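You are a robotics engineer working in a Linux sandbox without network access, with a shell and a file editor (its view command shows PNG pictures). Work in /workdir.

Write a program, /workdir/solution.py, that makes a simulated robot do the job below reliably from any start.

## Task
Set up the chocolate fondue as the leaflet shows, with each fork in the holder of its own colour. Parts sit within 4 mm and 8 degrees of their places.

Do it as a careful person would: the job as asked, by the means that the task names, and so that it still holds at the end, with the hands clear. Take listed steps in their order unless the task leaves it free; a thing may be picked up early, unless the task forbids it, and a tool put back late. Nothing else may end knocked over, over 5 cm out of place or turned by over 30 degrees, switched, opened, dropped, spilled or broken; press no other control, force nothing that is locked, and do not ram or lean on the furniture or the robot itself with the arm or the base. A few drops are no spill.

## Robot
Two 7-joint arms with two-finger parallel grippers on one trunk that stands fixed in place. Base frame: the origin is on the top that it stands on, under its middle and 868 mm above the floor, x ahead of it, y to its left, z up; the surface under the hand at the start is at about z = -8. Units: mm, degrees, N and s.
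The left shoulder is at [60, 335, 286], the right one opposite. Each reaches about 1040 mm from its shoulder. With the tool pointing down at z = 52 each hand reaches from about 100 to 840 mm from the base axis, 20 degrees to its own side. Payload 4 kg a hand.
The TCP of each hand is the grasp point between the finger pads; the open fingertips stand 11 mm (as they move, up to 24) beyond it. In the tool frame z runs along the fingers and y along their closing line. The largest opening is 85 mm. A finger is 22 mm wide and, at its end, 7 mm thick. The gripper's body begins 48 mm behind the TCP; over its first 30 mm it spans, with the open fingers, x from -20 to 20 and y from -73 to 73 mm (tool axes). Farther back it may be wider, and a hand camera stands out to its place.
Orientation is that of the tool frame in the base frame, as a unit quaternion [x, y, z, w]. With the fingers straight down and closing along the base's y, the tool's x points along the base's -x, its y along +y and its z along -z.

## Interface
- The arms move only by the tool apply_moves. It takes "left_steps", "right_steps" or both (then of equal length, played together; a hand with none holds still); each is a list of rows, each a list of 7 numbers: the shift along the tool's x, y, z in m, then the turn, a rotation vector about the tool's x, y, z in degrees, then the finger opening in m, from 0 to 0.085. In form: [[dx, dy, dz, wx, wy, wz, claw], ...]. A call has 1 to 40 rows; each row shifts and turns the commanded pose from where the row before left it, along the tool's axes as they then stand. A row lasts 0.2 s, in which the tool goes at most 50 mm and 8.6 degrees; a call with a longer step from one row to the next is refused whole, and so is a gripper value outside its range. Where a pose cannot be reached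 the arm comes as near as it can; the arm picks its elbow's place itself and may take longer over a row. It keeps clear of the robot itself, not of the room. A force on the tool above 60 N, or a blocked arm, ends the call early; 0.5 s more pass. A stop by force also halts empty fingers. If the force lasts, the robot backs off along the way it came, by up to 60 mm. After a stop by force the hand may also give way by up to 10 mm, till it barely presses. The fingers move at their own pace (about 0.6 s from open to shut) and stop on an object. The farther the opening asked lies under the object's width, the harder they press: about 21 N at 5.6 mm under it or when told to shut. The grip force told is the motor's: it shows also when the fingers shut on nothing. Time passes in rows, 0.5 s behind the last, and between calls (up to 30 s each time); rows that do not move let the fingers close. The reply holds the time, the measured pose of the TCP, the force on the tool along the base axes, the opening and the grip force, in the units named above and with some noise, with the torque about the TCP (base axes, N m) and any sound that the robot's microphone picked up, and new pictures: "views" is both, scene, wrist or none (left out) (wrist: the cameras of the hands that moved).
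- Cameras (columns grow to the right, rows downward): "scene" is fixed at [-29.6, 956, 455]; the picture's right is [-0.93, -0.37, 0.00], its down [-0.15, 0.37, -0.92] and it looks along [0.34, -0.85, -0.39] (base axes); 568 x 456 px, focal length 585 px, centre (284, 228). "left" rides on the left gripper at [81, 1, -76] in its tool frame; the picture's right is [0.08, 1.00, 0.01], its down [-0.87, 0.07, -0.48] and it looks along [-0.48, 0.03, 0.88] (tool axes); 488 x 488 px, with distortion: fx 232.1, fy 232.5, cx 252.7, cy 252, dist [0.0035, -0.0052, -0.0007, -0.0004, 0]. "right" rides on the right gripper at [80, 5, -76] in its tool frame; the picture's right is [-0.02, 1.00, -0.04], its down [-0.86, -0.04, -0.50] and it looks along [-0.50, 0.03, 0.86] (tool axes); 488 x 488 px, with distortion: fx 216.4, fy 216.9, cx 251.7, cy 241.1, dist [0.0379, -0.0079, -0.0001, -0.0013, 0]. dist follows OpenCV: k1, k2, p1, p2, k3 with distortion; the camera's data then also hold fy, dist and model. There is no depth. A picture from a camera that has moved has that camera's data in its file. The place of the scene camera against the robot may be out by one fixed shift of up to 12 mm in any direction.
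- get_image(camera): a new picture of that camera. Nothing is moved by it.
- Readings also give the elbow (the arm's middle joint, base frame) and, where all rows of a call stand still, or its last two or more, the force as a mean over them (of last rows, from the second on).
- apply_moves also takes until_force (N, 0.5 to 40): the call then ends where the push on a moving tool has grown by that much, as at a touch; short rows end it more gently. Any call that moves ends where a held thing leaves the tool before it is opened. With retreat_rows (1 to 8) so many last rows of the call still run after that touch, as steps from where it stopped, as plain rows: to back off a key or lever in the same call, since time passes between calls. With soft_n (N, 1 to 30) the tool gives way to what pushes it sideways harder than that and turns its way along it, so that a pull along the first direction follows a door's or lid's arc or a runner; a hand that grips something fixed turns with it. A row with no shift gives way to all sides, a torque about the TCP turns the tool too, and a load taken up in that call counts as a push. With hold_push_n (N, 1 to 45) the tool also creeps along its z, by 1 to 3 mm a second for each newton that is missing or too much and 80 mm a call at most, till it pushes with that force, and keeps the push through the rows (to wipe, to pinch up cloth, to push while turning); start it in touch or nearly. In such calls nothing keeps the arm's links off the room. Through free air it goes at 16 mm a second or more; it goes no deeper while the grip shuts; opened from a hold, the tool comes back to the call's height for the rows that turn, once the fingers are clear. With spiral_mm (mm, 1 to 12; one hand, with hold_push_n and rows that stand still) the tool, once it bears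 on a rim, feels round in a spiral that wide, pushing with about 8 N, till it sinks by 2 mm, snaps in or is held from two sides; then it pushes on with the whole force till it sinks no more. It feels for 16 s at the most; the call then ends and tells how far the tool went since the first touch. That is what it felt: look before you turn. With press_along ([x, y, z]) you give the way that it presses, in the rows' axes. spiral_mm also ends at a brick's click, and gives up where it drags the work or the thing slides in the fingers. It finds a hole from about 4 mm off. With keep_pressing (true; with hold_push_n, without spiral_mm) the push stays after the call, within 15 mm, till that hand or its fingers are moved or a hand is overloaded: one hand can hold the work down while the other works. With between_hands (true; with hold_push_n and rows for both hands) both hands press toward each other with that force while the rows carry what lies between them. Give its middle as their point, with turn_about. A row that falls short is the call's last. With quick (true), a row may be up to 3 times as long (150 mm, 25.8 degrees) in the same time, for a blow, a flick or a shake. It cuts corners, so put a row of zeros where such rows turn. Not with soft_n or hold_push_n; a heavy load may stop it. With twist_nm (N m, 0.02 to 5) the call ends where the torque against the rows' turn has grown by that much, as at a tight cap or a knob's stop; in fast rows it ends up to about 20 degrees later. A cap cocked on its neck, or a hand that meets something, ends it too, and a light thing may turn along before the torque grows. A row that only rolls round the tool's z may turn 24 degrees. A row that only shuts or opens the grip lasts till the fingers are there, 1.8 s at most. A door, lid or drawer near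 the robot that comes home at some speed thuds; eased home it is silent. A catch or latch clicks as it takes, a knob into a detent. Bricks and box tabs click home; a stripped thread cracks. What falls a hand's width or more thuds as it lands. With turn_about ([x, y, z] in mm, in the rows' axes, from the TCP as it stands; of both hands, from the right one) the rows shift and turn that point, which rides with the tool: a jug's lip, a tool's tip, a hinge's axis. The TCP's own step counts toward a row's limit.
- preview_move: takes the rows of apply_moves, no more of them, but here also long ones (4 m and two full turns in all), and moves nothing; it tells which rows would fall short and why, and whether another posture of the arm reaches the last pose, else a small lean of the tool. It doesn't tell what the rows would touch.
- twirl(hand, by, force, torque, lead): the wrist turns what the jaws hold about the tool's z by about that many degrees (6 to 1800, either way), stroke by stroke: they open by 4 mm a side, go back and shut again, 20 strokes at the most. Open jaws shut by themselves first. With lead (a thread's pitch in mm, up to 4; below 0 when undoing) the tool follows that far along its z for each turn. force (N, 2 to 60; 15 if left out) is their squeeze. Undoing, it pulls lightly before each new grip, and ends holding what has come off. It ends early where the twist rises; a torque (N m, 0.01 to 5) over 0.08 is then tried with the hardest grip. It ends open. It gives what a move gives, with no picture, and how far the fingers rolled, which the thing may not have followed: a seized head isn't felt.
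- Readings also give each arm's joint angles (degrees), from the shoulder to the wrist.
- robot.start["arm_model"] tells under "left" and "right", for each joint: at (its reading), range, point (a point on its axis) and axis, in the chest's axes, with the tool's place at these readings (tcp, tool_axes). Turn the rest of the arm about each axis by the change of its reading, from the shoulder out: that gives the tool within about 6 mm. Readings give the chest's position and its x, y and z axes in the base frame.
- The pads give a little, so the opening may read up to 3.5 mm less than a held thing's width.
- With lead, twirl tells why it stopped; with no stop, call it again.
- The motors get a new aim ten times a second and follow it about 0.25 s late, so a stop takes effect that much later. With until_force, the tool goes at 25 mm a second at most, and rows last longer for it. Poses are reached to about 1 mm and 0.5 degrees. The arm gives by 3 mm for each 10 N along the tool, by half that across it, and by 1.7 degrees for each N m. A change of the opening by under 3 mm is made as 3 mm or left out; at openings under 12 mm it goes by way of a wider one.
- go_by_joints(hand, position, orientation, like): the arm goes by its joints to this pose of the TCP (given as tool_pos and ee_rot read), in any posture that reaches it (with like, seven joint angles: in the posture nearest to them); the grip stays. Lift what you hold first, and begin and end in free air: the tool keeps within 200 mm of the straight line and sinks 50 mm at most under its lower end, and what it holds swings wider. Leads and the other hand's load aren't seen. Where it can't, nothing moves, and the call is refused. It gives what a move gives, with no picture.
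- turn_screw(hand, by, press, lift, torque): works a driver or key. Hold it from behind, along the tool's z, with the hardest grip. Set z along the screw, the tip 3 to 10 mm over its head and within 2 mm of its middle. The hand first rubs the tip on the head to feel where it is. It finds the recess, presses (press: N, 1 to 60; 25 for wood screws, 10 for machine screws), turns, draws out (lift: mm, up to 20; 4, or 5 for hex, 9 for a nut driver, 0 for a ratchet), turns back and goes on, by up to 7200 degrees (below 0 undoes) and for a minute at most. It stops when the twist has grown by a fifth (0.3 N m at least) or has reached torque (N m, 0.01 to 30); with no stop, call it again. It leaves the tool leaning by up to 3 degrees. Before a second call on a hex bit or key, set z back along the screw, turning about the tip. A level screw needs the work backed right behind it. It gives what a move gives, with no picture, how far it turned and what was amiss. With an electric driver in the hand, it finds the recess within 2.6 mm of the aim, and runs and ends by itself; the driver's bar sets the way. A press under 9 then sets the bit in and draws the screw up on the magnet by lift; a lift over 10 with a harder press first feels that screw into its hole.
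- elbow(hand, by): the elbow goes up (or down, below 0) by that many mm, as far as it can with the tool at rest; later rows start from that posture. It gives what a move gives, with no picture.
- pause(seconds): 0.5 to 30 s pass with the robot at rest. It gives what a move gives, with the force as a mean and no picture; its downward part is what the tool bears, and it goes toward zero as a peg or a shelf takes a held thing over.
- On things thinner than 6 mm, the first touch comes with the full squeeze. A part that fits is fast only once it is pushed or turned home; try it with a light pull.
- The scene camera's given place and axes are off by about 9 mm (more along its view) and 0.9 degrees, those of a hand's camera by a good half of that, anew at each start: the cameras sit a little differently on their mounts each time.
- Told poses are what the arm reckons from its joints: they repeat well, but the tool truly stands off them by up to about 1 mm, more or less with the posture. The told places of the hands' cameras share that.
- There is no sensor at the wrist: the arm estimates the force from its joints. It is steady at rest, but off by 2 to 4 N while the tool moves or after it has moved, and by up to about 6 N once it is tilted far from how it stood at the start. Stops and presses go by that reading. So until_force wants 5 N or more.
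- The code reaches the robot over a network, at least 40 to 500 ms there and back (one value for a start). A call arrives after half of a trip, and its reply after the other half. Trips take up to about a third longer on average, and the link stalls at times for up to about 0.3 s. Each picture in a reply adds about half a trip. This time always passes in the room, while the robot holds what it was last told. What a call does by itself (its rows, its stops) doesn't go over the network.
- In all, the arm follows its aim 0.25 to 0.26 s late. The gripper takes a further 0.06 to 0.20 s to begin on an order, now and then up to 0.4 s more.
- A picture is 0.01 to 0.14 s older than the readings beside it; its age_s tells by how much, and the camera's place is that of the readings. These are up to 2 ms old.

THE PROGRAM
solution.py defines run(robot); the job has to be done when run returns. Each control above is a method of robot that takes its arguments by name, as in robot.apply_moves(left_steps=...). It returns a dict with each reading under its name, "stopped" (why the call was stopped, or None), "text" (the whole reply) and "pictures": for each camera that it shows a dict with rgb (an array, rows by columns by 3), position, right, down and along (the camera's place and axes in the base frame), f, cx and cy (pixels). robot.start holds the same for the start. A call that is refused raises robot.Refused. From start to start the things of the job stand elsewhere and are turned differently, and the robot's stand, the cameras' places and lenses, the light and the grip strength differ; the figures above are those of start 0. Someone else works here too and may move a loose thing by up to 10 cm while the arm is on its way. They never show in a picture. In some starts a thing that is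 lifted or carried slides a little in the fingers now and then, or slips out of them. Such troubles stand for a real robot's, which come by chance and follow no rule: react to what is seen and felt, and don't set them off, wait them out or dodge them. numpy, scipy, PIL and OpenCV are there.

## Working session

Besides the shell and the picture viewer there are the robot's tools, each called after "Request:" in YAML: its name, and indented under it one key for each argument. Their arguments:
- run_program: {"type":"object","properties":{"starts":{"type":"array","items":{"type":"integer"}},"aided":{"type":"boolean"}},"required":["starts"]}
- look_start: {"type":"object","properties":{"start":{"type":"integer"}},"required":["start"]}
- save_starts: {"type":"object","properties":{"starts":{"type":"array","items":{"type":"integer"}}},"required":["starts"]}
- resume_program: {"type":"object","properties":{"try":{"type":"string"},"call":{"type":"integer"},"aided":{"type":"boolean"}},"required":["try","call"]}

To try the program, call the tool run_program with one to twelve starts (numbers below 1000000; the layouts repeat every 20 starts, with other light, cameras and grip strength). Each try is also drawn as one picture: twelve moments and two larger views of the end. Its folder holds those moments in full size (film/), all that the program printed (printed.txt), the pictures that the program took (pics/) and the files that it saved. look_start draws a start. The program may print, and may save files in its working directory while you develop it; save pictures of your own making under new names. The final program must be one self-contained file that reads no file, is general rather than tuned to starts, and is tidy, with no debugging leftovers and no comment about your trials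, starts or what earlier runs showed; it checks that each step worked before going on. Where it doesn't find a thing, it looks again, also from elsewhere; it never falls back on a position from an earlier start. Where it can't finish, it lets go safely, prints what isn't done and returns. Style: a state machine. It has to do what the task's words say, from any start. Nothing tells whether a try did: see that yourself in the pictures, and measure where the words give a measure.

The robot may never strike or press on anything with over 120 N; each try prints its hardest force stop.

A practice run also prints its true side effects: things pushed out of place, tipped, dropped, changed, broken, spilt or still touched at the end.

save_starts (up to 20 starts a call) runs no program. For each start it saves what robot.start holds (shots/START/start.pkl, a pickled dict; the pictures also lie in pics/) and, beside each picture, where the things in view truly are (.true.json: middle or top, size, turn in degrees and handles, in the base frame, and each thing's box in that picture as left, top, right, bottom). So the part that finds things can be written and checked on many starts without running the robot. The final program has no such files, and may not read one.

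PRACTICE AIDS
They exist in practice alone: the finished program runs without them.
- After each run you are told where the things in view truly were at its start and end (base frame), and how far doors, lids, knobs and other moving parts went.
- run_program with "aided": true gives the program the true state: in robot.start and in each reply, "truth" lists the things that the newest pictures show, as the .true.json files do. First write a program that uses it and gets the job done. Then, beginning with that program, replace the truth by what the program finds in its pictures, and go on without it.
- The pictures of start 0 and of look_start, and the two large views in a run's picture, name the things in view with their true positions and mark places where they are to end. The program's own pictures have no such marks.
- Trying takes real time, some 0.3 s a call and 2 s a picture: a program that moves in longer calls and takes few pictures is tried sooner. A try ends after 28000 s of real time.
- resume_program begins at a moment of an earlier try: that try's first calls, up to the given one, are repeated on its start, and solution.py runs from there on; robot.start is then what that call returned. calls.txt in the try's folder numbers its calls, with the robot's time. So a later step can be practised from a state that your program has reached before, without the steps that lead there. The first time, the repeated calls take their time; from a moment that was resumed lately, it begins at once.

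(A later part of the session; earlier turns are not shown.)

View /tmp/a.png

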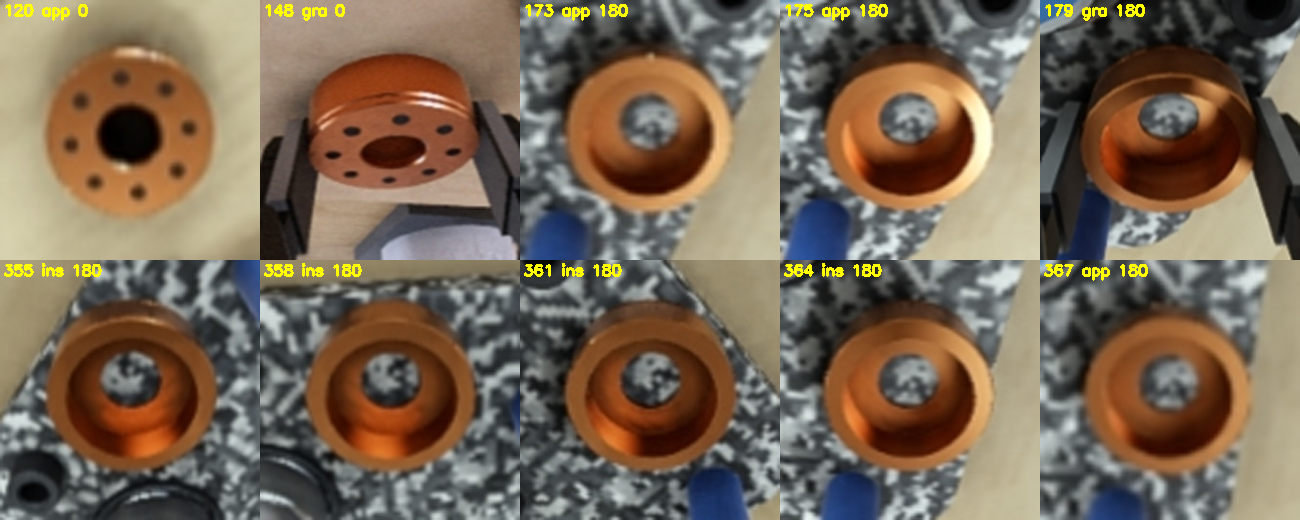

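```bash
cd /workdir && ls && cat build.sh && wc -l src/*.py && cat src/35_kit.py
```

```text
base.pkl
bases_mean.pkl
body.py
build.sh
cal.pkl
col.pkl
consts.txt
core.py
data.py
dev.py
dims.py
drop.py
e027.txt
e031.txt
ed.py
endchk.py
ends_031.png
exp1.py
exp2.py
exp3.py
exp4.py
exp5.py
exp6.py
exp7.py
exp8.py
exp9.py
final_027.py
final_031.py
fits.pkl
fo.py
fs.py
fx.pkl
id0.pkl
id1.pkl
known20.pkl
known22.pkl
known25.pkl
known27.pkl
known28.pkl
known30.pkl
lf.sh
lg.py
lg.sh
lib0.py
lv.sh
m2.py
m3.py
m4.py
m5.py
meas.py
mont.py
mv.py
o1.txt
o2.txt
off.py
pics
potchk.py
remeasure.py
rep.py
runs
sh.py
shots
solution.py
src
src_v1
src_v2
src_v3
src_v4
src_v5
src_v6
src_v7
src_v8
ss.py
start0
sv.py
t1.py
t10.py
t11.py
t12.py
t13.py
t14.py
t15.py
t16.py
t17.py
t18.py
t19.py
t2.py
t20.py
t21.py
t22.py
t23.py
t24.py
t25.py
t26.py
t27.py
t28.py
t29.py
t3.py
t30.py
t31.py
t31b.py
t32.py
t33.py
t34.py
t35.py
t36.py
t37.py
t38.py
t39.py
t4.py
t40.py
t41.py
t42.py
t43.py
t44.py
t45.pkl
t45.py
t46.py
t47.py
t48.pkl
t48.py
t48b.py
t49.py
t5.py
t50.py
t51.py
t52.py
t53.py
t54.py
t6.py
t60.py
t61.py
t7.py
t8.py
t9.py
tk.py
truth.pkl
tt.py
v
vis0.py
w13.pkl
#!/bin/bash
cd /workdir
python3 - "$@" <<'P'
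import glob,sys
s="\n\n".join(open(f).read().strip("\n")+"\n" for f in sorted(glob.glob('src/[0-9]*.py')))
open('core.py','w').write(s)
for f in sys.argv[1:]: s+="\n\n"+open(f).read()
open('solution.py','w').write(s); compile(s,'solution.py','exec')
P
   14 src/10_head.py
  146 src/20_geom.py
   86 src/30_view.py
  169 src/35_kit.py
  232 src/40_fit.py
   97 src/42_tumbled.py
  111 src/45_calib.py
  154 src/50_arm.py
  211 src/60_plan.py
  101 src/70_scene.py
  635 src/80_task.py
 1956 total
# ---------------------------------------------------------------- the kit, at its nominal size

@dataclass
class Tube:
    """An upright rod or ring within a part."""
    z0: float
    z1: float
    radius: float
    hole: float = 0.0
    x: float = 0.0
    y: float = 0.0
    top_radius: float = None
    marked: tuple = ()      # radii of the circles on its top that show against the part itself
    drawn: bool = True      # False if it only stands in for a shape's bulk

    def __post_init__(self):
        if self.top_radius is None:
            self.top_radius = self.radius

    def scaled(self, k):
        return Tube(*(k * v for v in (self.z0, self.z1, self.radius, self.hole, self.x, self.y, self.top_radius)),
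                    tuple(k * r for r in self.marked), self.drawn)


@dataclass
class Grip:
    """How a part is held: across its middle, or by its wall at `offset` from the middle."""
    width: float
    tips: tuple             # heights for the lowest fingertip corner, the best one first
    offset: float = 0.0
    lying: tuple = ()       # the best, lowest and highest place on its axis at which to take it when it lies
    play: tuple = (1.5, 0.3, 1.5, 0.4, 2, 0.4)      # how it may settle in the fingers, along and about the tool's axes

    def scaled(self, k):
        return replace(self, width=k * self.width, tips=tuple(k * z for z in self.tips), offset=k * self.offset,
                       lying=tuple(k * z for z in self.lying))


@dataclass
class Kind:
    """What a part looks like.  Its origin is the middle of its underside."""
    name: str
    tubes: list
    probes: list = ()       # (paint, height, inner radius, outer radius, weight): what to look for
    may_lean: float = 3.0   # how far from upright it is commonly found
    tips_over: bool = False     # whether it stands only by leaning on its holder
    period: float = 0.0     # the turn after which it looks the same; 0 if it is round
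    key: tuple = None       # (paint, points, share): at least that share of the points shows the paint; -1: none does
    coat: tuple = None      # (paint, range of heights, radius): where that paint shows from any side
    grip: Grip = None
    least: tuple = (0, 0)   # the least score of the probes and the least share of edges that count as seeing it

    def scaled(self, k):
        return replace(self, tubes=[t.scaled(k) for t in self.tubes],
                       grip=self.grip and self.grip.scaled(k),
                       coat=self.coat and (self.coat[0], np.multiply(self.coat[1], k), self.coat[2] * k),
                       key=self.key and (self.key[0], self.key[1] * k, self.key[2]),
                       probes=[(paint, z * k, r0 * k, r1 * k, w) for paint, z, r0, r1, w in self.probes])

    @property
    def height(self):
        return max(t.z1 for t in self.tubes)

    @property
    def middle(self):
        """The middle of its extent, a handle included."""
        ends = [t.x + side * t.radius for t in self.tubes for side in (-1, 1)]
        return np.array([min(ends) + max(ends), 0, self.height]) / 2

    @property
    def slender(self):
        return self.height > 5 * self.radius

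    @property
    def slack(self):
        """How far it can slide down in the fingers before it leaves them."""
        return self.height - self.grip.tips[0]

    @property
    def radius(self):
        return max(np.hypot(t.x, t.y) + max(t.radius, t.top_radius) for t in self.tubes)


COLOURS = ("red", "green", "blue", "yellow")
SLAB_HALF = np.array([130.0, 82.0])
SLAB_THICKNESS = 18.2
OWN_ERROR = np.array([0.35, 0.35, 0.35, 0.06, 0.06, 0.06])
HOLDER_SPOTS = np.array([[x * 110.2, y * 39.4, 0] for x in (-1, 1) for y in (-1, 1)])
HOLDER_HEIGHT = 38.8
SOCKET_SPOTS = polar(61.05, np.array([90, 210, 330]))
SOCKET_HEIGHT = 14.65
ROD_PLAY, WALL_PLAY, SLIDE_PLAY = (0.2, 0.2, 1, 0.15, 0.15, 0.1), (2, 1, 2, 2, 3, 2), (1.5, 0.3, 1, 0.4, 3, 0.1)

BASE = Kind("granite base",
            [Tube(0, HOLDER_HEIGHT, 11.27, 4.3, x, y, marked=(4.3,)) for x, y, _ in HOLDER_SPOTS]
            + [Tube(0, SOCKET_HEIGHT, 10.3, 5, x, y) for x, y, _ in SOCKET_SPOTS] + [Tube(0, 4.95, 30.4, 26.6)])
CUP = Kind("burner cup", [Tube(0, 25, 25.4, 22.2, marked=(25.4, 22.2)), Tube(0, 2.5, 22.5)],
           [("rim", 25, 21, 26.5, 1), ("grey", 25, 0, 24, 0.4), ("grey", 25, 29, 34, -0.3), ("iron", 25, 22, 25, -0.5)],
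           coat=("grey", (2, 23), 20), grip=Grip(50.8, (8, 13.5), lying=(13, 2, 23)), least=(0.78, 0.58))
TUB = Kind("fuel tub", [Tube(0, 33.7, 20.5, marked=(18.25,))], [("blue", 33.7, 0, 17, 1), ("blue", 33.7, 23, 28, -1)],
           may_lean=25, key=("blue", polar(15, around(16), 33.7), 0.55), coat=("grey", (3, 30), 12),
           grip=Grip(41, (23.5,), lying=(17, 4, 30)), least=(0.42, 0.4))
FLAME = Kind("flame ring", [Tube(0, 17.8, 27.9, 10.5, marked=(10.5,))],
             [("copper", 17.8, 12, 27, 0.9), ("copper", 17.8, 0, 8, -0.3), ("copper", 17.8, 32, 38, -0.7),
              ("rim", 17.8, 9, 12, 0.4)],
             period=45, key=("copper", polar(19.5, around(8), 17.8), -1), coat=("copper", (3, 15), 19),
             grip=Grip(55.8, (4,), lying=(9, 0, 18)), least=(0.6, 0.55))
LEG = Kind("leg", [Tube(0, 11, 4.2), Tube(11, 13.5, 4.6, top_radius=7.4), Tube(13.5, 86.5, 7.4), Tube(86.5, 94, 3.8),
                   Tube(94, 98.6, 3.8, top_radius=1.5)],
           [("iron", z, *band) for z in (20, 40, 60, 80) for band in ((0, 5, 0.25), (11, 15, -0.25))],
           coat=("iron", (15, 85), 0),
           grip=Grip(14.8, (35, 44, 54, 64), lying=(58, 14, 86), play=ROD_PLAY), least=(0.3, 0.48))
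RING = Kind("pot ring", [Tube(0, 7.6, 55, 45.5)] + [Tube(0, 7.6, 11.2, 5, x, y) for x, y, _ in SOCKET_SPOTS],
            [("iron", 6, 46, 54, 1), ("iron", 6, 28, 39, -0.7), ("iron", 6, 60, 68, -0.4)],
            period=120, key=("iron", np.concatenate([spot + polar(8, around(8), 6) for spot in SOCKET_SPOTS]), 0.4),
            coat=("iron", (2, 6), 50), grip=Grip(11.2, (-6, -2, 2.4), 49.6, play=WALL_PLAY), least=(0.3, 0.55))
POT = Kind("pot", [Tube(0, 8, 43), Tube(8, 17.3, 46.5, top_radius=52.8), Tube(17.3, 66.6, 52.8, marked=(49.5, 52.8)),
                   *[Tube(48, 66, 9, x=x, drawn=False) for x in range(60, 104, 7)]],
           [("rim", 67, 49, 54, 1), ("red", 67, 0, 44, -0.4), ("red", 45, 50, 60, 0.6)], may_lean=12,
           period=360, key=("red", np.array([[x, y, 56] for x in range(66, 108, 6) for y in (-7, 0, 7)]), 0.4),
           coat=("red", (15, 60), 53), grip=Grip(6.6, (42,), 49.6, play=WALL_PLAY), least=(0.45, 0.45))
FORKS = {colour: Kind(f"{colour} fork",
                      [Tube(0, 44, 2.6, drawn=False), Tube(44, 90, 1.8), Tube(90, 96, 3.7, top_radius=5.8),
                       Tube(96, 133.5, 5.8, top_radius=5.9, marked=(5.9,)), Tube(133.5, 146.3, 5.9, top_radius=6.3),
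                       Tube(146.3, 153.5, 6.3, top_radius=4.7)],
                      [(colour, z, 0, 4, 1 / 3) for z in (138, 143, 148)] + [(colour, 143, 10, 14, -1)],
                      may_lean=6, tips_over=True, coat=(colour, (136, 151), 0),
                      key=(colour, np.concatenate([polar(3.5, around(5), z) for z in (139, 145, 151)]), 0.3),
                      grip=Grip(12.2, (91, 101, 112, 122), lying=(110, 98, 146), play=ROD_PLAY), least=(0.55, 0.4))
         for colour in COLOURS}

GLASSES = [Kind("glass", [Tube(0, z + 7, 30, top_radius=40)], [("rim", z, r - 2.5, r + 1.5, 1)])
           for z in (66, 72, 78) for r in (32, 35)]
BLOCK_HEIGHT = 11.7
STAND_SPOTS = np.array([[197 + 59.1 * k, -54.1, -SLAB_THICKNESS] for k in range(4)])     # the forks' stands
BOARD_FITTINGS = Kind("stands and blocks of the board, from under the base's middle",
                      [Tube(0, 12, 12, x=-171.5, y=y) for y in (4.5, 59.5, 113.5)]
                      + [Tube(0, 40, 11.6, x=x, y=y) for x, y, _ in STAND_SPOTS]
                      + [Tube(0, BLOCK_HEIGHT, 7, x=x - 295, y=y + 65)
                         for r in (40, 50, 60) for x, y, _ in polar(r, around(4))])
BOARD_MIDDLE, BOARD_HALF, BOARD_THICKNESS = np.array([0, 19.5]), np.array([435, 133]), 12.0


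@dataclass(eq=False)
class Item:
    """A thing in the room."""
    kind: Kind
    pose: Pose
    inspections: int = 0    # how often it has been looked at from close by
    vague: bool = False     # whether it is seen too poorly to tell its ends apart

    @property
    def middle(self):
        return self.pose(self.kind.middle)

    @property
    def top(self):
        return self.surface(5)[:, 2].max()

    def surface(self, step=1.4):
        points = []
        for t in self.kind.tubes:
            widest = max(t.radius, t.top_radius)
            a = around(int(6.3 * widest / step) + 4)
            for share in np.linspace(0, 1, int((t.z1 - t.z0) / step) + 2):
                outer, z = t.radius + share * (t.top_radius - t.radius), t.z0 + share * (t.z1 - t.z0)
                radii = np.append(np.arange(t.hole, outer, step), outer) if share in (0, 1) else [outer]
                points += [polar(r, a, z) + (t.x, t.y, 0) for r in radii]
        return self.pose(np.concatenate(points))
```

```bash
cd /workdir && cat src/70_scene.py && cat t61.py
```

```text
# ---------------------------------------------------------------- what is known of the table

SIGHT_LINE = turn([0, -15, 0]) @ UP     # in tool axes: where the camera looks just past the fingers


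def camera_at(eye, yaw, tilt):
    R = frame(yaw, tilt)
    return Pose(np.asarray(eye, float) - R @ CAMERA_IN_TOOL, R)


def looking_at(point, distance, yaw, tilt):
    return camera_at(point - distance * frame(yaw, tilt) @ SIGHT_LINE, yaw, tilt)


def close_views(point, heading):
    """Tool poses that show a point from one side, each with the angle by which it is off the line of sight."""
    ray = frame(heading, 12) @ SIGHT_LINE
    for yaw, tilt in product(heading + around(12), (12, 0, -15, -30, -45)):
        off = np.degrees(norm(ray - frame(yaw, tilt) @ SIGHT_LINE))
        if off < 24:
            yield off, camera_at(point - 170 * ray, yaw, tilt)


class Base:
    """The granite base as one hand's camera has measured it."""

    def __init__(self, views, slab):
        found = {}
        for colour in COLOURS:
            holder = Kind("holder", BASE.tubes[:1], [(colour, 36, 5, 10, 0.6), (colour, 20, 0, 9, 0.4),
                                                     (colour, 36, 15, 20, -0.7)])
            score, found[colour] = candidates(holder, views, slab.p, (150, 150), 1)[0]
            if score < 0.4:
                raise Trouble(f"the {colour} holder is not in sight")
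        seen = np.array([found[c] for c in COLOURS])
        middle = seen.mean(0)
        ahead = np.sign((found["blue"] + found["green"] - 2 * middle) @ slab.R[:, 0])
        axes = slab.R @ np.diag([ahead, ahead, 1])
        local = (seen - middle) @ axes
        spots = np.sign(local) * np.abs(HOLDER_SPOTS[0])
        match = (local @ [1, 1j, 0]) @ (spots @ [1, -1j, 0]) / (spots ** 2).sum()
        rough = Pose(middle, axes @ spin(np.degrees(np.angle(match))))
        fits = [fit(BASE.scaled(abs(match)), rough @ Pose(np.zeros(3), spin(half_turn)), views,
                    (3, 3, 0.1, 0, 0, 2), (2, 1.2, 1), growth=0.03) for half_turn in (0, 180)]
        if fits[0].support < max(0.6, fits[1].support):
            raise Trouble("the base does not look as the leaflet shows")
        self.pose, self.size = Pose(fits[0].pose.p, spin(fits[0].pose.yaw)), abs(match) * fits[0].growth
        self.holders = dict(zip(COLOURS, spots))
        sheets = np.array([SlabPicture(self.pose).of(v) for v in views])
        sheets = np.ma.masked_equal(sheets, 0)
        self.speckles = np.float32(np.ma.median(sheets * 128 / sheets.mean((1, 2), keepdims=True), 0).filled(0))

    def seen_in(self, view, search=8):
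        """The base's pose according to one view, from its speckles; None if too few of them show."""
        pose = self.pose
        for reach in (search, 3):
            sheet = SlabPicture(pose)
            pixels = sheet.track(self.speckles, view, reach)
            good = np.isfinite(pixels[:, 0])
            if good.sum() < 10:
                return None
            rays, spots = view.rays(pixels[good]), pose.inverse()(sheet.place(sheet.spots[good]))

            def misfit(x):
                moved = pose.nudged(np.r_[x[:3], 0, 0, x[3]])
                apart = (view.on_level(rays, moved.p[2]) - moved(spots))[:, :2].ravel()
                return np.r_[soften(apart / 0.25), (moved.p[2] - self.pose.p[2]) / 0.3]

            result = least_squares(misfit, np.zeros(4))
            pose = pose.nudged(np.r_[result.x[:3], 0, 0, result.x[3]])
        return pose if np.median(np.abs(result.fun)) < 1.5 else None

    def anchor(self, view):
        """Corrects a view's place by where it shows the base."""
        view.pose = self.pose @ (self.seen_in(view) or self.pose).inverse() @ view.pose
        return view

    @property
    def board_level(self):
        return self.pose.p[2] - SLAB_THICKNESS * self.size

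    def ground(self, surroundings=False):
        """Heights of the table, the board and the slab; if asked, with room left for what stands round the board."""
        x, y, _ = np.moveaxis(self.pose.inverse()(Terrain.points()), -1, 0) / self.size
        beside, behind = np.abs(x - BOARD_MIDDLE[0]) - BOARD_HALF[0], y - BOARD_MIDDLE[1] - BOARD_HALF[1]
        on_board = (beside < 0) & (np.abs(y - BOARD_MIDDLE[1]) < BOARD_HALF[1])
        heights = np.where(on_board, 0, -BOARD_THICKNESS)
        heights = np.where(np.hypot((np.abs(x) - 116).clip(0), (np.abs(y) - 66).clip(0)) < 18, SLAB_THICKNESS, heights)
        if surroundings:
            heights = np.where((x < 0) & (beside > 39) & (y > 0), 42, heights)
            heights = np.where((x < 0) & (beside > 110), 85, heights)
            heights = np.where((behind > 15) & (x < 290), np.minimum(1.9 * (behind - 15), 270), heights)
        return np.float32(self.board_level + heights * self.size)


def find_glass(views, base):
    """The drinking glass that stands beyond the board's left end."""
    beyond = base.pose(np.array([-520, 0, -SLAB_THICKNESS * base.size]))
    (_, point), kind = max(((candidates(kind, views, beyond, (160, 70), 1)[0], kind) for kind in GLASSES),
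                           key=lambda found: found[0][0])
    return Item(kind, Pose(point))
from lg import *
out,base,s=loadrun('033_start1'); T=[]
for n,step,state,h,e,mk in out:
    t=[t for t in e.get('truth') or [] if t['name']=='flame ring']
    if step=='flame ring' and t and state in('approach','grasp','inspect') and len(T)<24 and (t[0]['tilt']>90 or len(T)<1 or state=='grasp'):
        v=mk(); c=v.project(np.array(t[0]['centre'],float)); r=int(45*v.focal[0]/norm(v.pose.p-t[0]['centre']))
        im=cv2.getRectSubPix(np.ascontiguousarray(np.uint8(v.rgb)[...,::-1]),(2*r,2*r),tuple(map(float,c))); im=cv2.resize(im,(260,260),interpolation=cv2.INTER_CUBIC); cv2.putText(im,f"{n} {state[:3]} {t[0]['tilt']}",(3,15),0,.5,(0,255,255),2); T.append(im)
T=T[:10]
cv2.imwrite('/tmp/a.png',np.vstack([np.hstack(T[:5]),np.hstack(T[5:])]))
```

```bash
cd /workdir && sed -n 1,330p src/80_task.py
```

```text
# ---------------------------------------------------------------- the job

@dataclass(eq=False)
class Step:
    """One part to be put in its place."""
    name: str
    kind: Kind
    spot: np.ndarray        # where its origin ends, in the base's axes at the nominal size
    entry: float            # how far above that it first meets its seat
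    cover: str = None       # the later part that hides it
    placed: Item = None
    tries: int = 0          # how often it has been let go in its place
    rests: int = 0          # how often it has been set down on the way
    stowings: int = 0       # how often it has been tried to put it into a stand till its turn comes
    failed: list = field(default_factory=list)      # tool poses at which picking it up went wrong


def leaflet_steps(base):
    steps = [Step(CUP.name, CUP, 0 * UP, 5, FLAME.name),
             Step(TUB.name, TUB, 3 * UP, 23, FLAME.name),
             Step(FLAME.name, FLAME, 25 * UP, 12, POT.name),
             *[Step(f"leg {k + 1}", LEG, spot, 15, RING.name) for k, spot in enumerate(SOCKET_SPOTS[[2, 0, 1]])],
             Step(RING.name, RING, 86.5 * UP, 13, POT.name),
             Step(POT.name, POT, 80 * UP, 14),
             *[Step(FORKS[colour].name, FORKS[colour], base.holders[colour], 39)
               for colour in sorted(COLOURS, key=lambda colour: base.holders[colour][0])]]
    k = base.size
    return [replace(step, kind=step.kind.scaled(k), spot=step.spot * k, entry=step.entry * k) for step in steps]


class Fondue:
    """The state machine.  Each state does one thing, checks it, and returns the next state."""
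    MOST_SETBACKS, MOST_TRIES, MOST_AUDITS = 25, 5, 4
    AUDITED = ("leg 3", POT.name)       # the steps after which the whole is looked at from several sides
    LEAST_SUPPORT = 0.53    # the share of its edges that a newly found part must show
    ZONES = {"left": 330.0, "middle": 0.0, "right": -300.0}     # along the board, from the base
    ASIDES = ((0, 0), (0, 0), (2, 0), (-2, 0), (4, 0), (0, 0), (-4, 0),     # along and across the pads
              (0, 2), (0, -2), (6, 0), (-6, 0), (3, 1.5), (-3, 1.5), (3, -1.5), (-3, -1.5), (0, 0))

    def __init__(self, robot):
        self.link = Link(robot)
        self.arms = {name: Arm(self.link, name) for name in ("left", "right")}
        self.arm = None         # the arm at work; the other one is parked
        self.slab = None        # rough pose of the granite
        self.bases = {}         # the base as each hand's camera has measured it
        self.steps, self.loose, self.glass = [], [], []
        self.step = self.plan = self.target = None
        self.direct = True      # whether the plan ends in the part's place, or only at a rest on the board
        self.grasped = self.in_hand = None      # the carried part in tool axes: as taken, and as last seen
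        self.second_go = False  # whether the carried part has already met with trouble
        self.setbacks = self.audits = 0

    def run(self):
        state = self.find_base
        while state:
            try:
                state = state()
            except Trouble as trouble:
                print(f"{self.step.name if self.step else 'looking round'}: {trouble}")
                self.setbacks += 1
                if state == self.finish:
                    break
                state = self.recover
            if state and self.setbacks >= self.MOST_SETBACKS:
                state = self.finish
        left_over = [step.name for step in self.steps if not step.placed] if self.steps else ["everything"]
        print("Not done: " + ", ".join(left_over) if left_over else "The fondue is set up.")

    # -- getting about

    @property
    def base(self):
        return self.bases.get(self.arm.name) or self.bases["left"]

    def parts(self):
        return self.loose + [step.placed for step in self.steps if step.placed]

    def things(self):
        base = self.base
        fittings = Item(BOARD_FITTINGS.scaled(base.size), base.pose.moved(-SLAB_THICKNESS * base.size * UP))
        return [Item(BASE.scaled(base.size), base.pose), fittings, *self.glass, *self.parts()]

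    def terrain(self, without=None):
        return Terrain(self.base.ground(surroundings=True), [thing for thing in self.things() if thing is not without])

    def way(self, terrain, start, goal, load=None):
        """A route that stays above any loose part that someone could push into it, even if the load slides."""
        line = np.linspace(start[:2], goal[:2], 20)
        tops = [item.top for item in self.loose if norm(line - item.pose.p[:2]).min() < 220]
        body = np.concatenate(hand_points(85))
        if load:
            body = np.concatenate([body, load.surface(5), load.surface(5) + max(0, load.kind.slack - 30) * UP])
        return route(self.arm, terrain, start, goal, body, max(tops, default=0) + 12)

    def fly(self, goal):
        arm = self.arm
        if self.bases:
            arm.travel(self.way(self.terrain(), arm.stance, arm.stance_at(goal)), still=2)
        else:
            arm.travel([arm.stance_at(goal)], still=2)

    def bring(self, goal):
        """Flies with the part in the fingers."""
        arm, load = self.arm, Item(self.step.kind, self.in_hand)
        arm.travel(self.way(self.terrain(), arm.stance, arm.stance_at(goal), load), still=2)

    def look_from(self, goal):
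        self.fly(goal)
        return self.arm.look()

    def park(self):
        side = self.arm.side
        self.arm.unwind(Pose(np.array([150, 800, 420.0]), frame(-100)) if side > 0
                        else Pose(np.array([330, -620, 370.0]), frame(-170)))

    def stand_by(self):
        """Brings the working arm into an easy posture high over its side of the board."""
        side = self.arm.side
        tool = Pose(np.array([340, 130 + 230 * side, 370.0]), frame(-165 if side > 0 else -140))
        if self.arm.tool.p[2] < 360:
            self.fly(tool)
        self.arm.unwind(tool)

    def handier(self, ease):
        """The arm at work if it has enough ease, else the one that has more."""
        return max(ease, key=lambda arm: min(ease[arm], 12) + (arm is self.arm))

    def take_over(self, arm):
        if arm is not self.arm:
            self.stand_by()
            self.park()
            self.arm = arm
            self.stand_by()
        elif abs(arm.reading("joint angles")[2]) > 60:
            self.stand_by()

    # -- looking

    def confirm(self, item, views, spread=(2, 2, 0.5, 1, 1, 2)):
        """An item's pose as the views show it; False if it is not about where it was, None if they do not tell."""
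        kind, others = item.kind, [thing for thing in self.things() if thing is not item]
        found = fit(kind, item.pose, views, spread, others=others)
        if kind.tips_over and item.pose.lean < 10:
            rim = Pose(item.pose(HOLDER_HEIGHT * UP))
            starts = [rim.nudged(np.r_[0, 0, 0, lean]) @ rim.inverse() @ item.pose
                      for lean in (0 * UP, *polar(3.5, around(6)))]
            found = max([found] + [fit(kind, start, views, (1.5, 1.5, 0.3, 3, 3, 0), (5, 3, 2, 1.2), others, pivot=rim)
                                   for start in starts], key=lambda other: other.support)
        if found.count < 15 + 15 * len(views):
            return None
        if kind.period > 120 and len(views) > 2:
            found.pose = turned_to_key(kind, found.pose, views)
        return found.pose if convincing(kind, found, views) else False

    def missing(self):
        """The kinds of the parts that are still needed and whose place is not known."""
        kinds = [step.kind for step in self.steps if not step.placed]
        for item in self.loose:
            kinds.pop([kind.name for kind in kinds].index(item.kind.name))
        return kinds

    def scan(self, zone, again):
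        """Looks at one zone of the board from several sides and brings the list of loose parts up to date."""
        middle = self.base.pose.p[1] + self.ZONES[zone]
        height, yaw = (280 if zone == "left" else 330) + 25 * again, -90 - 25 * again
        spots = [(380, -120), (250, -120), (250, 10), (380, 10), (380, 140), (250, 140)]
        stations = [camera_at([x + 25 * again, middle + y, height], yaw, -10) for x, y in spots]
        ease = {arm: min(map(arm.ease, stations)) for arm in self.arms.values()}
        self.take_over(self.arms.get(zone) or self.handier(ease))
        self.arm.opening = 85
        views = [self.look_from(station) for station in stations if self.arm.ease(station) > 0]
        centre = np.array([320, middle, self.base.board_level])
        for item in [i for i in self.loose if abs(i.pose.p[1] - middle) < 200]:
            if self.confirm(item, views) is False:
                self.loose.remove(item)
        for kind in self.missing():
            found = self.find_standing(kind, views, centre, 200)
            if found:
                self.loose.append(Item(kind, found.pose))
        if zone == "left":
            self.glass = [find_glass(views, self.base)]
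        return views, centre

    def fenced_ground(self):
        """The ground, raised where no part is looked for: at the arms' columns and at what stands round the board."""
        ground = self.base.ground()
        fenced = self.base.ground(surroundings=True) > ground
        for arm in self.arms.values():
            fenced |= norm(Terrain.points()[..., :2] - arm.shoulder[:2]) < 85
        return np.where(fenced, 300, ground)

    def find_standing(self, kind, views, centre, half):
        """The fit of a part of this kind that stands round `centre` or on the base and is not yet known, or None."""
        base = self.base
        other_level = BLOCK_HEIGHT if kind.name == RING.name else -BOARD_THICKNESS
        levels = base.board_level + np.array([0, other_level]) * base.size
        spots = [spot for z in levels for spot in candidates(kind, views, [*centre[:2], z], (half, half), 5)]
        spots += candidates(kind, views, base.pose.p, (90, 135), 3)
        spots += [candidates(kind, views, base.pose(step.spot), (15, 15), 1)[0]
                  for step in self.steps if step.kind.name == kind.name and (step.tries or step is self.step)]
        known, ground = [thing for thing in self.things() if thing.kind.name == kind.name], self.fenced_ground()
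        spots = [(score - (max(ground[Terrain.cells(point)] - point[2], 0) / 30) ** 2, point) for score, point in spots]
        for score, point in sorted(spots, key=first, reverse=True):
            if score > kind.least[0] and all(norm(item.pose.p - point) > 12 for item in known):
                found = settle(kind, point, views, self.things())
                new = all(norm((item.pose.p - found.pose.p)[:2]) > 10 for item in known)
                if new and found.support > self.LEAST_SUPPORT and convincing(kind, found, views):
                    return found
        return None

    def find_fallen(self, kind, views, centre, half):
        """The likeliest fit of a part of this kind in any posture round `centre`."""
        base = self.base
        terrain = Terrain(base.ground(), self.things())
        terrain.ground = self.fenced_ground()
        space = np.concatenate([grid(Pose(np.array([*centre[:2], base.board_level + z])), half, half, 4).reshape(-1, 3)
                                for z in range(-8, 130, 6)])
        holders = Item(Kind("holders", BASE.tubes[:4]).scaled(base.size), base.pose)
        z, cells = space[:, 2], Terrain.cells(space)
        in_reach = (z > terrain.ground[cells]) & (z < terrain.maps[-1][cells] + kind.height / 2 + kind.radius)
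        return fit_fallen(Likeness(kind, views, [holders, *self.parts()], terrain), space[in_reach])

    def look_round(self, point, floor):
        """Close views of a point from the four easiest sides, with the hand above the floor."""
        terrain, hand = self.terrain(), np.concatenate(hand_points(70))
        stations = {arm: [] for arm in self.arms.values()}
        for heading in around(7) + 7 * self.setbacks:
            options = [(off, tool.moved(max(0, terrain.lift_needed(tool(hand)), floor - tool(hand)[:, 2].min()) * UP))
                       for off, tool in close_views(point, heading)]
            for arm, best in stations.items():
                best.append(max(((arm.ease(tool) - 0.5 * off, tool) for off, tool in options), key=first))
        stations = {arm: sorted(best, key=first)[-4:] for arm, best in stations.items()}
        self.take_over(self.handier({arm: best[0][0] for arm, best in stations.items()}))
        arm = self.arm
        arm.opening = 85
        tools = [tool for _, tool in stations[arm] if arm.ease(tool) > 2]
        return [self.look_from(tool) for tool in sorted(tools, key=lambda tool: arm.stance_at(tool)[3])
                if arm.can_follow(self.way(terrain, arm.stance, arm.stance_at(tool)))]

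    def inspect(self, item):
        """Looks closely at a loose item that is in doubt.  Corrects its pose, or strikes it off."""
        views = self.look_round(item.middle, item.top + 15)
        self.loose.remove(item)
        if len(views) >= 3:
            found = self.find_standing(item.kind, views, item.middle, 130)
            if not found or found.support < 0.7:
                fallen = self.find_fallen(item.kind, views, item.middle, 110)
                least = self.LEAST_SUPPORT + (0 if item.kind.slender else 0.1)
                found = fallen if fallen.support > (found.support + 0.1 if found else least) else found
            if found:
                vague = found.pose.lean > 45 and found.lead < (0.03 if found.support > 0.66 else 0.1)
                self.loose.append(Item(item.kind, found.pose, item.inspections + 1, vague))

    def in_place(self, step, pose):
        off = self.base.pose.inverse() @ pose
        turned = abs(wrap(off.yaw, step.kind.period)) if step.kind.period > 90 else 0
        middle = step.kind.middle
        middle_off = norm(off(middle) - step.spot - middle) if step.tries < self.MOST_TRIES else 0
        return max(norm(off.p - step.spot), middle_off) < 3.3 + 0.1 * step.tries and max(off.lean, turned) < 6.5

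    def gone(self, step, views):
        """Whether the views show that a placed part is no longer there."""
        hidden = any(norm((item.pose.p - self.base.pose.p)[:2]) < item.kind.radius + step.kind.radius
                     for item in self.parts() if item.kind.name == step.cover)
        return bool(step.placed) and not hidden and self.confirm(step.placed, views) is False

    def measure(self, steps, views):
        """Measures placed parts.  One that is off its place or is not seen there counts as loose again."""
        for step, pose in [(step, self.confirm(step.placed, views, (2, 2, 2, 2, 2, 3))) for step in steps]:
            item = step.placed
            item.pose = pose or item.pose
            if not (pose and self.in_place(step, pose)):
                step.placed = None
                self.loose.append(item)
            if not pose:
                self.inspect(item)

    def holding(self):
        return 0.3 * self.step.kind.grip.width < self.arm.gap < self.step.kind.grip.width + 3.5

    def check_hold(self, view, slide=0.0):
        """Makes sure that the part is still in the fingers, and measures how it sits there now.

        `slide` is how far it may have slid down in them.
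        """
        if not self.holding():
            raise Trouble("it slipped out of the fingers")
        kind, tool = self.step.kind, view.tool
        found = fit(kind, tool @ self.grasped, [view], kind.grip.play, pivot=tool)
        if slide:
            play, least = np.maximum(kind.grip.play, SLIDE_PLAY), 0.7 if kind.slender else kind.least[1]
            slid = fit(kind, (tool @ self.in_hand).moved(-slide * UP), [view], play, pivot=tool)
            if slid.support > max(found.support + 0.12, least) and slid.count > 25:
                found, self.grasped = slid, tool.inverse() @ slid.pose
        if found.support >= kind.least[1]:
            self.in_hand = tool.inverse() @ found.pose

    # -- states

    def find_base(self):
        for self.arm in (self.arms["right"], self.arms["left"]):
            self.arm.travel([np.r_[self.arm.tool.p[:2], 360, self.arm.stance[3:]]])
            self.park()
        self.stand_by()
        for x, y in ((290, 60), (330, -60), (350, 200), (420, 60)):
            self.slab = find_granite(self.look_from(camera_at([x, y, 380], -110, -15)), 22.0)
            if self.slab:
                return self.measure_base
        raise Trouble("the granite base is not in sight")

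    def measure_base(self):
        """Calibrates the working arm's camera on the granite, and measures the base with it."""
        arm = self.arm
        heading = (-95 if arm.side > 0 else 5) - 5 * (self.setbacks % 3)
        orbit = [(330, 0, -10), (200, 0, 25), (215, -45, -22), (150, -90, 0), (240, -135, -15), (200, -180, 25)]
        stations = [looking_at(self.slab.p, distance, heading + yaw, tilt) for distance, yaw, tilt in orbit]
        stations += [camera_at(self.slab.p + (x, y * arm.side, 270), yaw, -5)
                     for x, y, yaw in ((60, 170, -150 + 30 * arm.side), (0, -110, -125 - 15 * arm.side))]
        views = [self.look_from(station) for station in stations]
        views = views[3:] + views[:3]
        result = calibrate(views, self.slab)
        if result is None:
            raise Trouble("the views of the granite do not agree")
        arm.mounting, own, level = result
        slab = Pose(np.array([*self.slab.p[:2], level]), self.slab.R)
        arm.white = white_balance(views, slab)
        for view, extra in zip(views, own):
            view.adjust(arm.mounting + extra, arm.white)
        base = self.bases[arm.name] = Base(views, slab)
        self.slab, self.steps = base.pose, self.steps or leaflet_steps(base)
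```

```bash
cd /workdir && sed -n 331,640p src/80_task.py
```

```text
        return self.survey

    def survey(self):
        self.scan(self.arm.name, 0)
        if len(self.bases) < 2:
            self.take_over(self.arms["right"])
            return self.measure_base
        self.step = self.steps[0]
        return self.search if self.missing() else self.choose

    def search(self):
        """Looks for the parts whose place is not known, first where the hand is."""
        offset = self.arm.tool.p[1] - self.base.pose.p[1]
        for again, zone in product((0, 1), sorted(self.ZONES, key=lambda zone: abs(self.ZONES[zone] - offset))):
            views, centre = self.scan(zone, again)
            for kind in self.missing():
                found = self.find_fallen(kind, views, centre, 210)
                if found.support > 0.47 - 0.17 * again:
                    self.loose.append(Item(kind, found.pose))
                    self.inspect(self.loose[-1])
            if not self.missing():
                break
        if all(item.kind.name != self.step.kind.name for item in self.loose):
            print(f"{self.step.name}: not found")
            return self.finish
        return self.choose

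    def choose(self):
        """Takes the next step of the leaflet, and plans which arm does it and how."""
        due = next((step for step in self.steps if not step.placed), None)
        self.step = step = self.stowing(due) or due
        if step is None:
            self.audits += 1
            return self.audit if self.audits <= self.MOST_AUDITS else self.finish
        items = [item for item in self.loose if item.kind.name == step.kind.name]
        for item in items:
            if self.in_place(step, item.pose):
                step.placed = item
                self.loose.remove(item)
                return self.choose
        if not items:
            return self.search
        items = [item for item in items if self.in_seat(item)] or items
        fallen, upright = ([item for item in items if (item.pose.lean > 45) == lies] for lies in (True, False))
        for group, rest in product((fallen, upright), (None, 0, 90, 180)):
            self.direct = rest is None
            plans = [plan for item in group for plan in self.plans_for(item, rest)]
            best = min(plans, key=lambda plan: plan.cost + 4 * (plan.arm is not self.arm), default=None)
            for self.plan in sorted(plans, key=lambda plan: (plan.arm is not best.arm, plan.cost)):
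                self.take_over(self.plan.arm)
                if self.arm.can_follow(self.rehearsal()):
                    return self.approach
        return self.shove if step is due else self.choose

    def stowing(self, due):
        """A step on the side for a fork that stands outside the stands, where it could topple: it goes into one."""
        base = self.base
        free = [spot for spot in STAND_SPOTS * base.size
                if all(norm(base.pose(spot) - item.pose.p) > 8 for item in self.loose)]
        holes = np.concatenate([STAND_SPOTS, HOLDER_SPOTS]) * base.size
        for step, item in product(self.steps, self.loose):
            foot = base.pose.inverse()(item.pose.p)
            shaky = item.kind.tips_over and item.pose.lean < 20 and norm(holes - foot).min() > 8
            if shaky and free and step.name == item.kind.name and step is not due and step.tries + step.stowings < 3:
                step.stowings += 1
                return replace(step, spot=min(free, key=lambda spot: norm(spot - foot)))
        return None

    def in_seat(self, item):
        return norm(item.pose.p - self.base.pose(self.step.spot)) < 7 and item.pose.lean < 10

    def plans_for(self, item, rest):
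        """Plans that take the item to its place, or else to a rest on the board at that lean.

        A fallen rod can go straight to its place.  A stout part is stood up on the board first.
        """
        step, terrain, arms = self.step, self.terrain(without=item), self.arms.values()
        fallen, rod, vague = item.pose.lean > 45, step.kind.slender, item.vague and step.rests < 2
        if not {None: not fallen or (rod and not vague), 0: fallen and not rod and not vague, 90: fallen,
                180: item.pose.lean > 135 and not rod}[rest] or (fallen and not step.kind.grip.lying):
            return []
        if rest is None:
            places = {arm: [self.bases[arm.name].pose @ Pose(step.spot, spin(yaw))
                            for yaw in np.arange(0, 360, step.kind.period or 15)] for arm in arms}
        else:
            places = dict.fromkeys(arms, [pose @ Pose(np.zeros(3), spin(yaw))
                                          for pose in resting_places(arms, terrain, self.base, step.kind, rest)
                                          for yaw in around(12) if norm(pose.p - item.pose.p) > 30])
        return [plan for arm in arms for plan in plan_grasps(arm, item, terrain, places[arm], step.failed)]

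    def shove(self):
        """Where no grip fits: pushes the part gently into the open, once it has been seen from close by."""
        item = next(item for item in self.loose if item.kind.name == self.step.kind.name)
        terrain, failed = self.terrain(without=item), self.step.failed
        ways = [way for arm in self.arms.values() if item.inspections and not self.in_seat(item)
                for way in plan_shoves(arm, item, terrain, self.base.board_level, failed) if way[0] < np.inf]
        if ways:
            _, arm, tool, shift = min(ways, key=first)
            failed.append(tool)
            self.take_over(arm)
            self.fly(self.over(tool))
            arm.set_fingers(0)
            if arm.feel_to(tool, 3) < 3:
                item.pose = item.pose.moved(shift - unit(shift) * arm.feel_to(tool.moved(shift), 3))
            arm.feel_to(self.over(arm.tool), 10)
        self.inspect(item)
        raise Trouble("neither hand could get hold of it")

    def over(self, tool):
        """The pose straight above a tool's pose in which the hand is well clear of everything."""
        hand = np.concatenate([*hand_points(70), *finger_bodies(20)])
        return tool.moved(max(0, self.terrain().lift_needed(tool(hand))) * UP)

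    def hover(self):
        """The stance over the planned grasp from which the part is looked at."""
        pick = self.plan.item.pose @ self.plan.held
        return self.arm.stance_at(pick.moved(self.terrain().lift_needed(pick(np.concatenate(hand_points(70)))) * UP))

    def rehearsal(self):
        """The stances of the whole planned step."""
        arm, plan, terrain = self.arm, self.plan, self.terrain(without=self.plan.item)
        pick, place = (arm.stance_at(pose @ plan.held) for pose in (plan.item.pose, plan.place))
        return (self.way(terrain, arm.stance, self.hover()) + [pick]
                + self.way(terrain, pick, place, Item(self.step.kind, plan.held.inverse())))

    def approach(self):
        """Goes over the part, and checks that it and its neighbours are still where they were."""
        arm, item = self.arm, self.plan.item
        arm.opening = 70
        hover = self.hover()
        arm.travel(self.way(self.terrain(), arm.stance, hover)[:-1], still=2)
        views = [arm.look()]
        moved = [other for other in self.loose if norm(other.pose.p - item.pose.p) < 220
                 and not other.inspections and self.confirm(other, views) is False]
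        if not moved:
            if arm.tool.p[2] > hover[2] + 10 and arm.feel_to(pose_of(hover), 10) > 3:
                self.step.failed.append(pose_of(hover))
                raise Trouble("something is in the way")
            views.append(arm.look())
            if self.confirm(item, views[1:]) or item.inspections > 1:
                item.pose = item.pose.lean < 45 and self.confirm(item, views) or item.pose
                return self.grasp
            arm.feel_to(views[0].tool, 10)
        for other in moved or [item]:
            print(f"The {other.kind.name} may have moved.")
            self.inspect(other)
        return self.search if self.missing() else self.choose

    def grasp(self):
        arm, item = self.arm, self.plan.item
        pick = item.pose @ self.plan.held
        self.step.failed.append(pick)
        arm.set_fingers(self.plan.opening)
        if arm.feel_to(pick, 5) > 3:
            raise Trouble("the fingers met something on the way down")
        self.loose.remove(item)
        arm.set_fingers(0)
        if not self.holding():
            raise Trouble(f"the fingers shut to {arm.gap:.1f} mm")
        self.step.failed.pop()
        miss = arm.tool.inverse() @ pick
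        along_pads = Pose(miss.p * (1, 0, 1), turn(rotvec(miss.R) * (0, 1, 0)))
        self.in_hand = self.grasped = along_pads @ self.plan.held.inverse()
        self.check_hold(arm.look())
        return self.lift

    def lift(self):
        """Raises the part.  If it lay partly under something, it is then drawn out lengthwise."""
        arm, item = self.arm, self.plan.item
        self.second_go, self.target = False, self.plan.place
        if self.direct and self.in_seat(item) and item.kind.period < 90:
            return self.centre
        stopped = arm.move(arm.tool.moved(50 * UP), 8)
        self.check_hold(arm.look())
        if stopped:
            raise Trouble(stopped)
        if item.pose.lean > 45:
            terrain, body = self.terrain(), item.surface(5) + 50 * UP
            back = unit((arm.tool.p - item.middle) * (1, 1, 0))
            way_out = next((d for d in range(0, 130, 10) if terrain.clearance(body + d * back) >= 3), 0)
            arm.feel_to(arm.tool.moved(way_out * back), 8)
        return self.carry if self.direct else self.rest

    def set_down(self, pose):
        """Puts the carried part down by touch."""
        arm = self.arm
        home = pose @ self.in_hand.inverse()
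        self.bring(home.moved(75 * UP))
        arm.feel_to(home.moved(-9 * UP), 3)
        self.loose.append(Item(self.step.kind, pose))
        self.let_go(self.loose[-1])

    def let_go(self, item):
        arm = self.arm
        arm.set_fingers(item.kind.grip.width + RELEASE_PLAY)
        self.in_hand = None
        arm.feel_to(arm.tool.moved((item.top - arm.tool.p[2] + 90) * UP), 10)

    def rest(self):
        """Sets the part down on the board, to take it anew."""
        self.setbacks += 1
        self.step.rests += 1
        self.set_down(self.plan.item.pose if self.direct else self.plan.place)
        self.inspect(self.loose[-1])
        return self.choose

    def carry(self):
        """Takes the part over its place, and looks once more at the base."""
        arm, base = self.arm, self.base
        goal = self.plan.place.moved((self.step.entry + max(32, self.step.kind.slack)) * UP) @ self.in_hand.inverse()
        self.bring(goal)
        view = arm.look()
        self.check_hold(view)
        self.target = (base.seen_in(view) or base.pose) @ base.pose.inverse() @ self.plan.place
        return self.seat

    def seat(self):
        """Lowers the part into its place by touch.

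        An early touch means that it is on the rim or has slid down in the fingers.  Unless it is seen to have slid,
        which does not show on black iron, it is tried further aside till it sinks well below the rim.
        """
        arm, step, rim = self.arm, self.step, -np.inf
        axes, telling = spin(arm.stance[3])[:, :2], step.kind.coat[0] != "iron"
        for aside in self.ASIDES:
            final = self.target.moved(axes @ aside) @ self.in_hand.inverse()
            arm.feel_to(final.moved((arm.tool.p - final.p) * UP), 10)
            if arm.feel_to(final.moved(-9 * UP), 2) < 3:
                raise Trouble("it met no seat")
            level = arm.tool.p[2]
            slide = level - final.p[2] - (step.entry if step.kind.slender else 0)
            self.check_hold(arm.look(), slide if telling and 2.5 < slide < step.kind.slack else 0)
            part = arm.tool @ self.in_hand
            deep = part.p[2] - self.target.p[2] < max(2.8, step.entry / 2, step.entry - 12)
            if (deep or rim - level > max(6, 0.7 * step.entry)) and part.lean < 4:
                return self.centre if step.kind.tips_over else self.release
            rim = max(rim, level)
            arm.feel_to(arm.tool.moved((step.entry + 5) * UP), 5)
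        raise Trouble("it did not go all the way in")

    def centre(self):
        """Shifts the part within its seat.  A fork is stood against its holder's wall, to stay nearly upright."""
        arm = self.arm
        part = arm.tool @ self.in_hand
        goal = Pose(np.r_[self.target.p[:2], part.p[2] + 1], spin(part.yaw))
        if self.step.kind.tips_over:
            side = polar((-1) ** self.step.tries, arm.stance[3])
            goal = goal.nudged(np.r_[2.0 * side, 1.05 * np.cross(UP, side)])
            arm.move(goal @ self.in_hand.inverse(), 3, until_force=2 * TOUCH)
            goal = goal.moved(-2.2 * UP)
        arm.move(goal @ self.in_hand.inverse(), 3, until_force=2 * TOUCH)
        return self.release

    def release(self):
        step, item = self.step, Item(self.step.kind, self.plan.place)
        if step not in self.steps:
            self.loose.append(item)
            self.let_go(item)
            self.inspect(item)
            return self.choose
        step.placed, step.tries = item, step.tries + 1
        self.let_go(item)
        return self.verify

    def verify(self):
        """Measures the part that was let go, and checks that the earlier ones are still there."""
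        self.arm.set_fingers(70)
        views = [self.base.anchor(self.arm.look())]
        self.measure([self.step], views)
        in_doubt = any(self.gone(step, views) for step in self.steps)
        return self.audit if in_doubt or self.step.name in self.AUDITED else self.choose

    def audit(self):
        """Looks at the set-up from several sides, and measures the pot and the forks once more."""
        views = self.look_round(self.base.pose(120 * UP), self.base.pose.p[2] + 200)
        views = [self.base.anchor(view) for view in views]
        self.measure([step for step in self.steps[:-5] if self.gone(step, views)]
                     + [step for step in self.steps[-5:] if step.placed], views)
        return self.finish if all(step.placed for step in self.steps) else self.choose

    def recover(self):
        """After trouble: goes on with the part if it is still held, else backs off and looks round."""
        if len(self.bases) < 2:
            return self.measure_base if self.bases else self.find_base
        arm = self.arm
        if self.in_hand and self.holding():
            arm.feel_to(arm.tool.moved(25 * UP), 8)
            self.second_go = not self.second_go
            return self.carry if self.direct and self.second_go else self.rest
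        self.in_hand = None
        arm.set_fingers(max(arm.opening, arm.gap + 8))
        arm.feel_to(arm.tool.moved(60 * UP), 10)
        return self.search if self.step else self.choose

    def finish(self):
        """Sets down what is still held, and takes the hand away."""
        if self.in_hand and self.holding():
            self.set_down(self.plan.item.pose)
        self.stand_by()
        self.park()
        return None


def run(robot):
    Fondue(robot).run()
```

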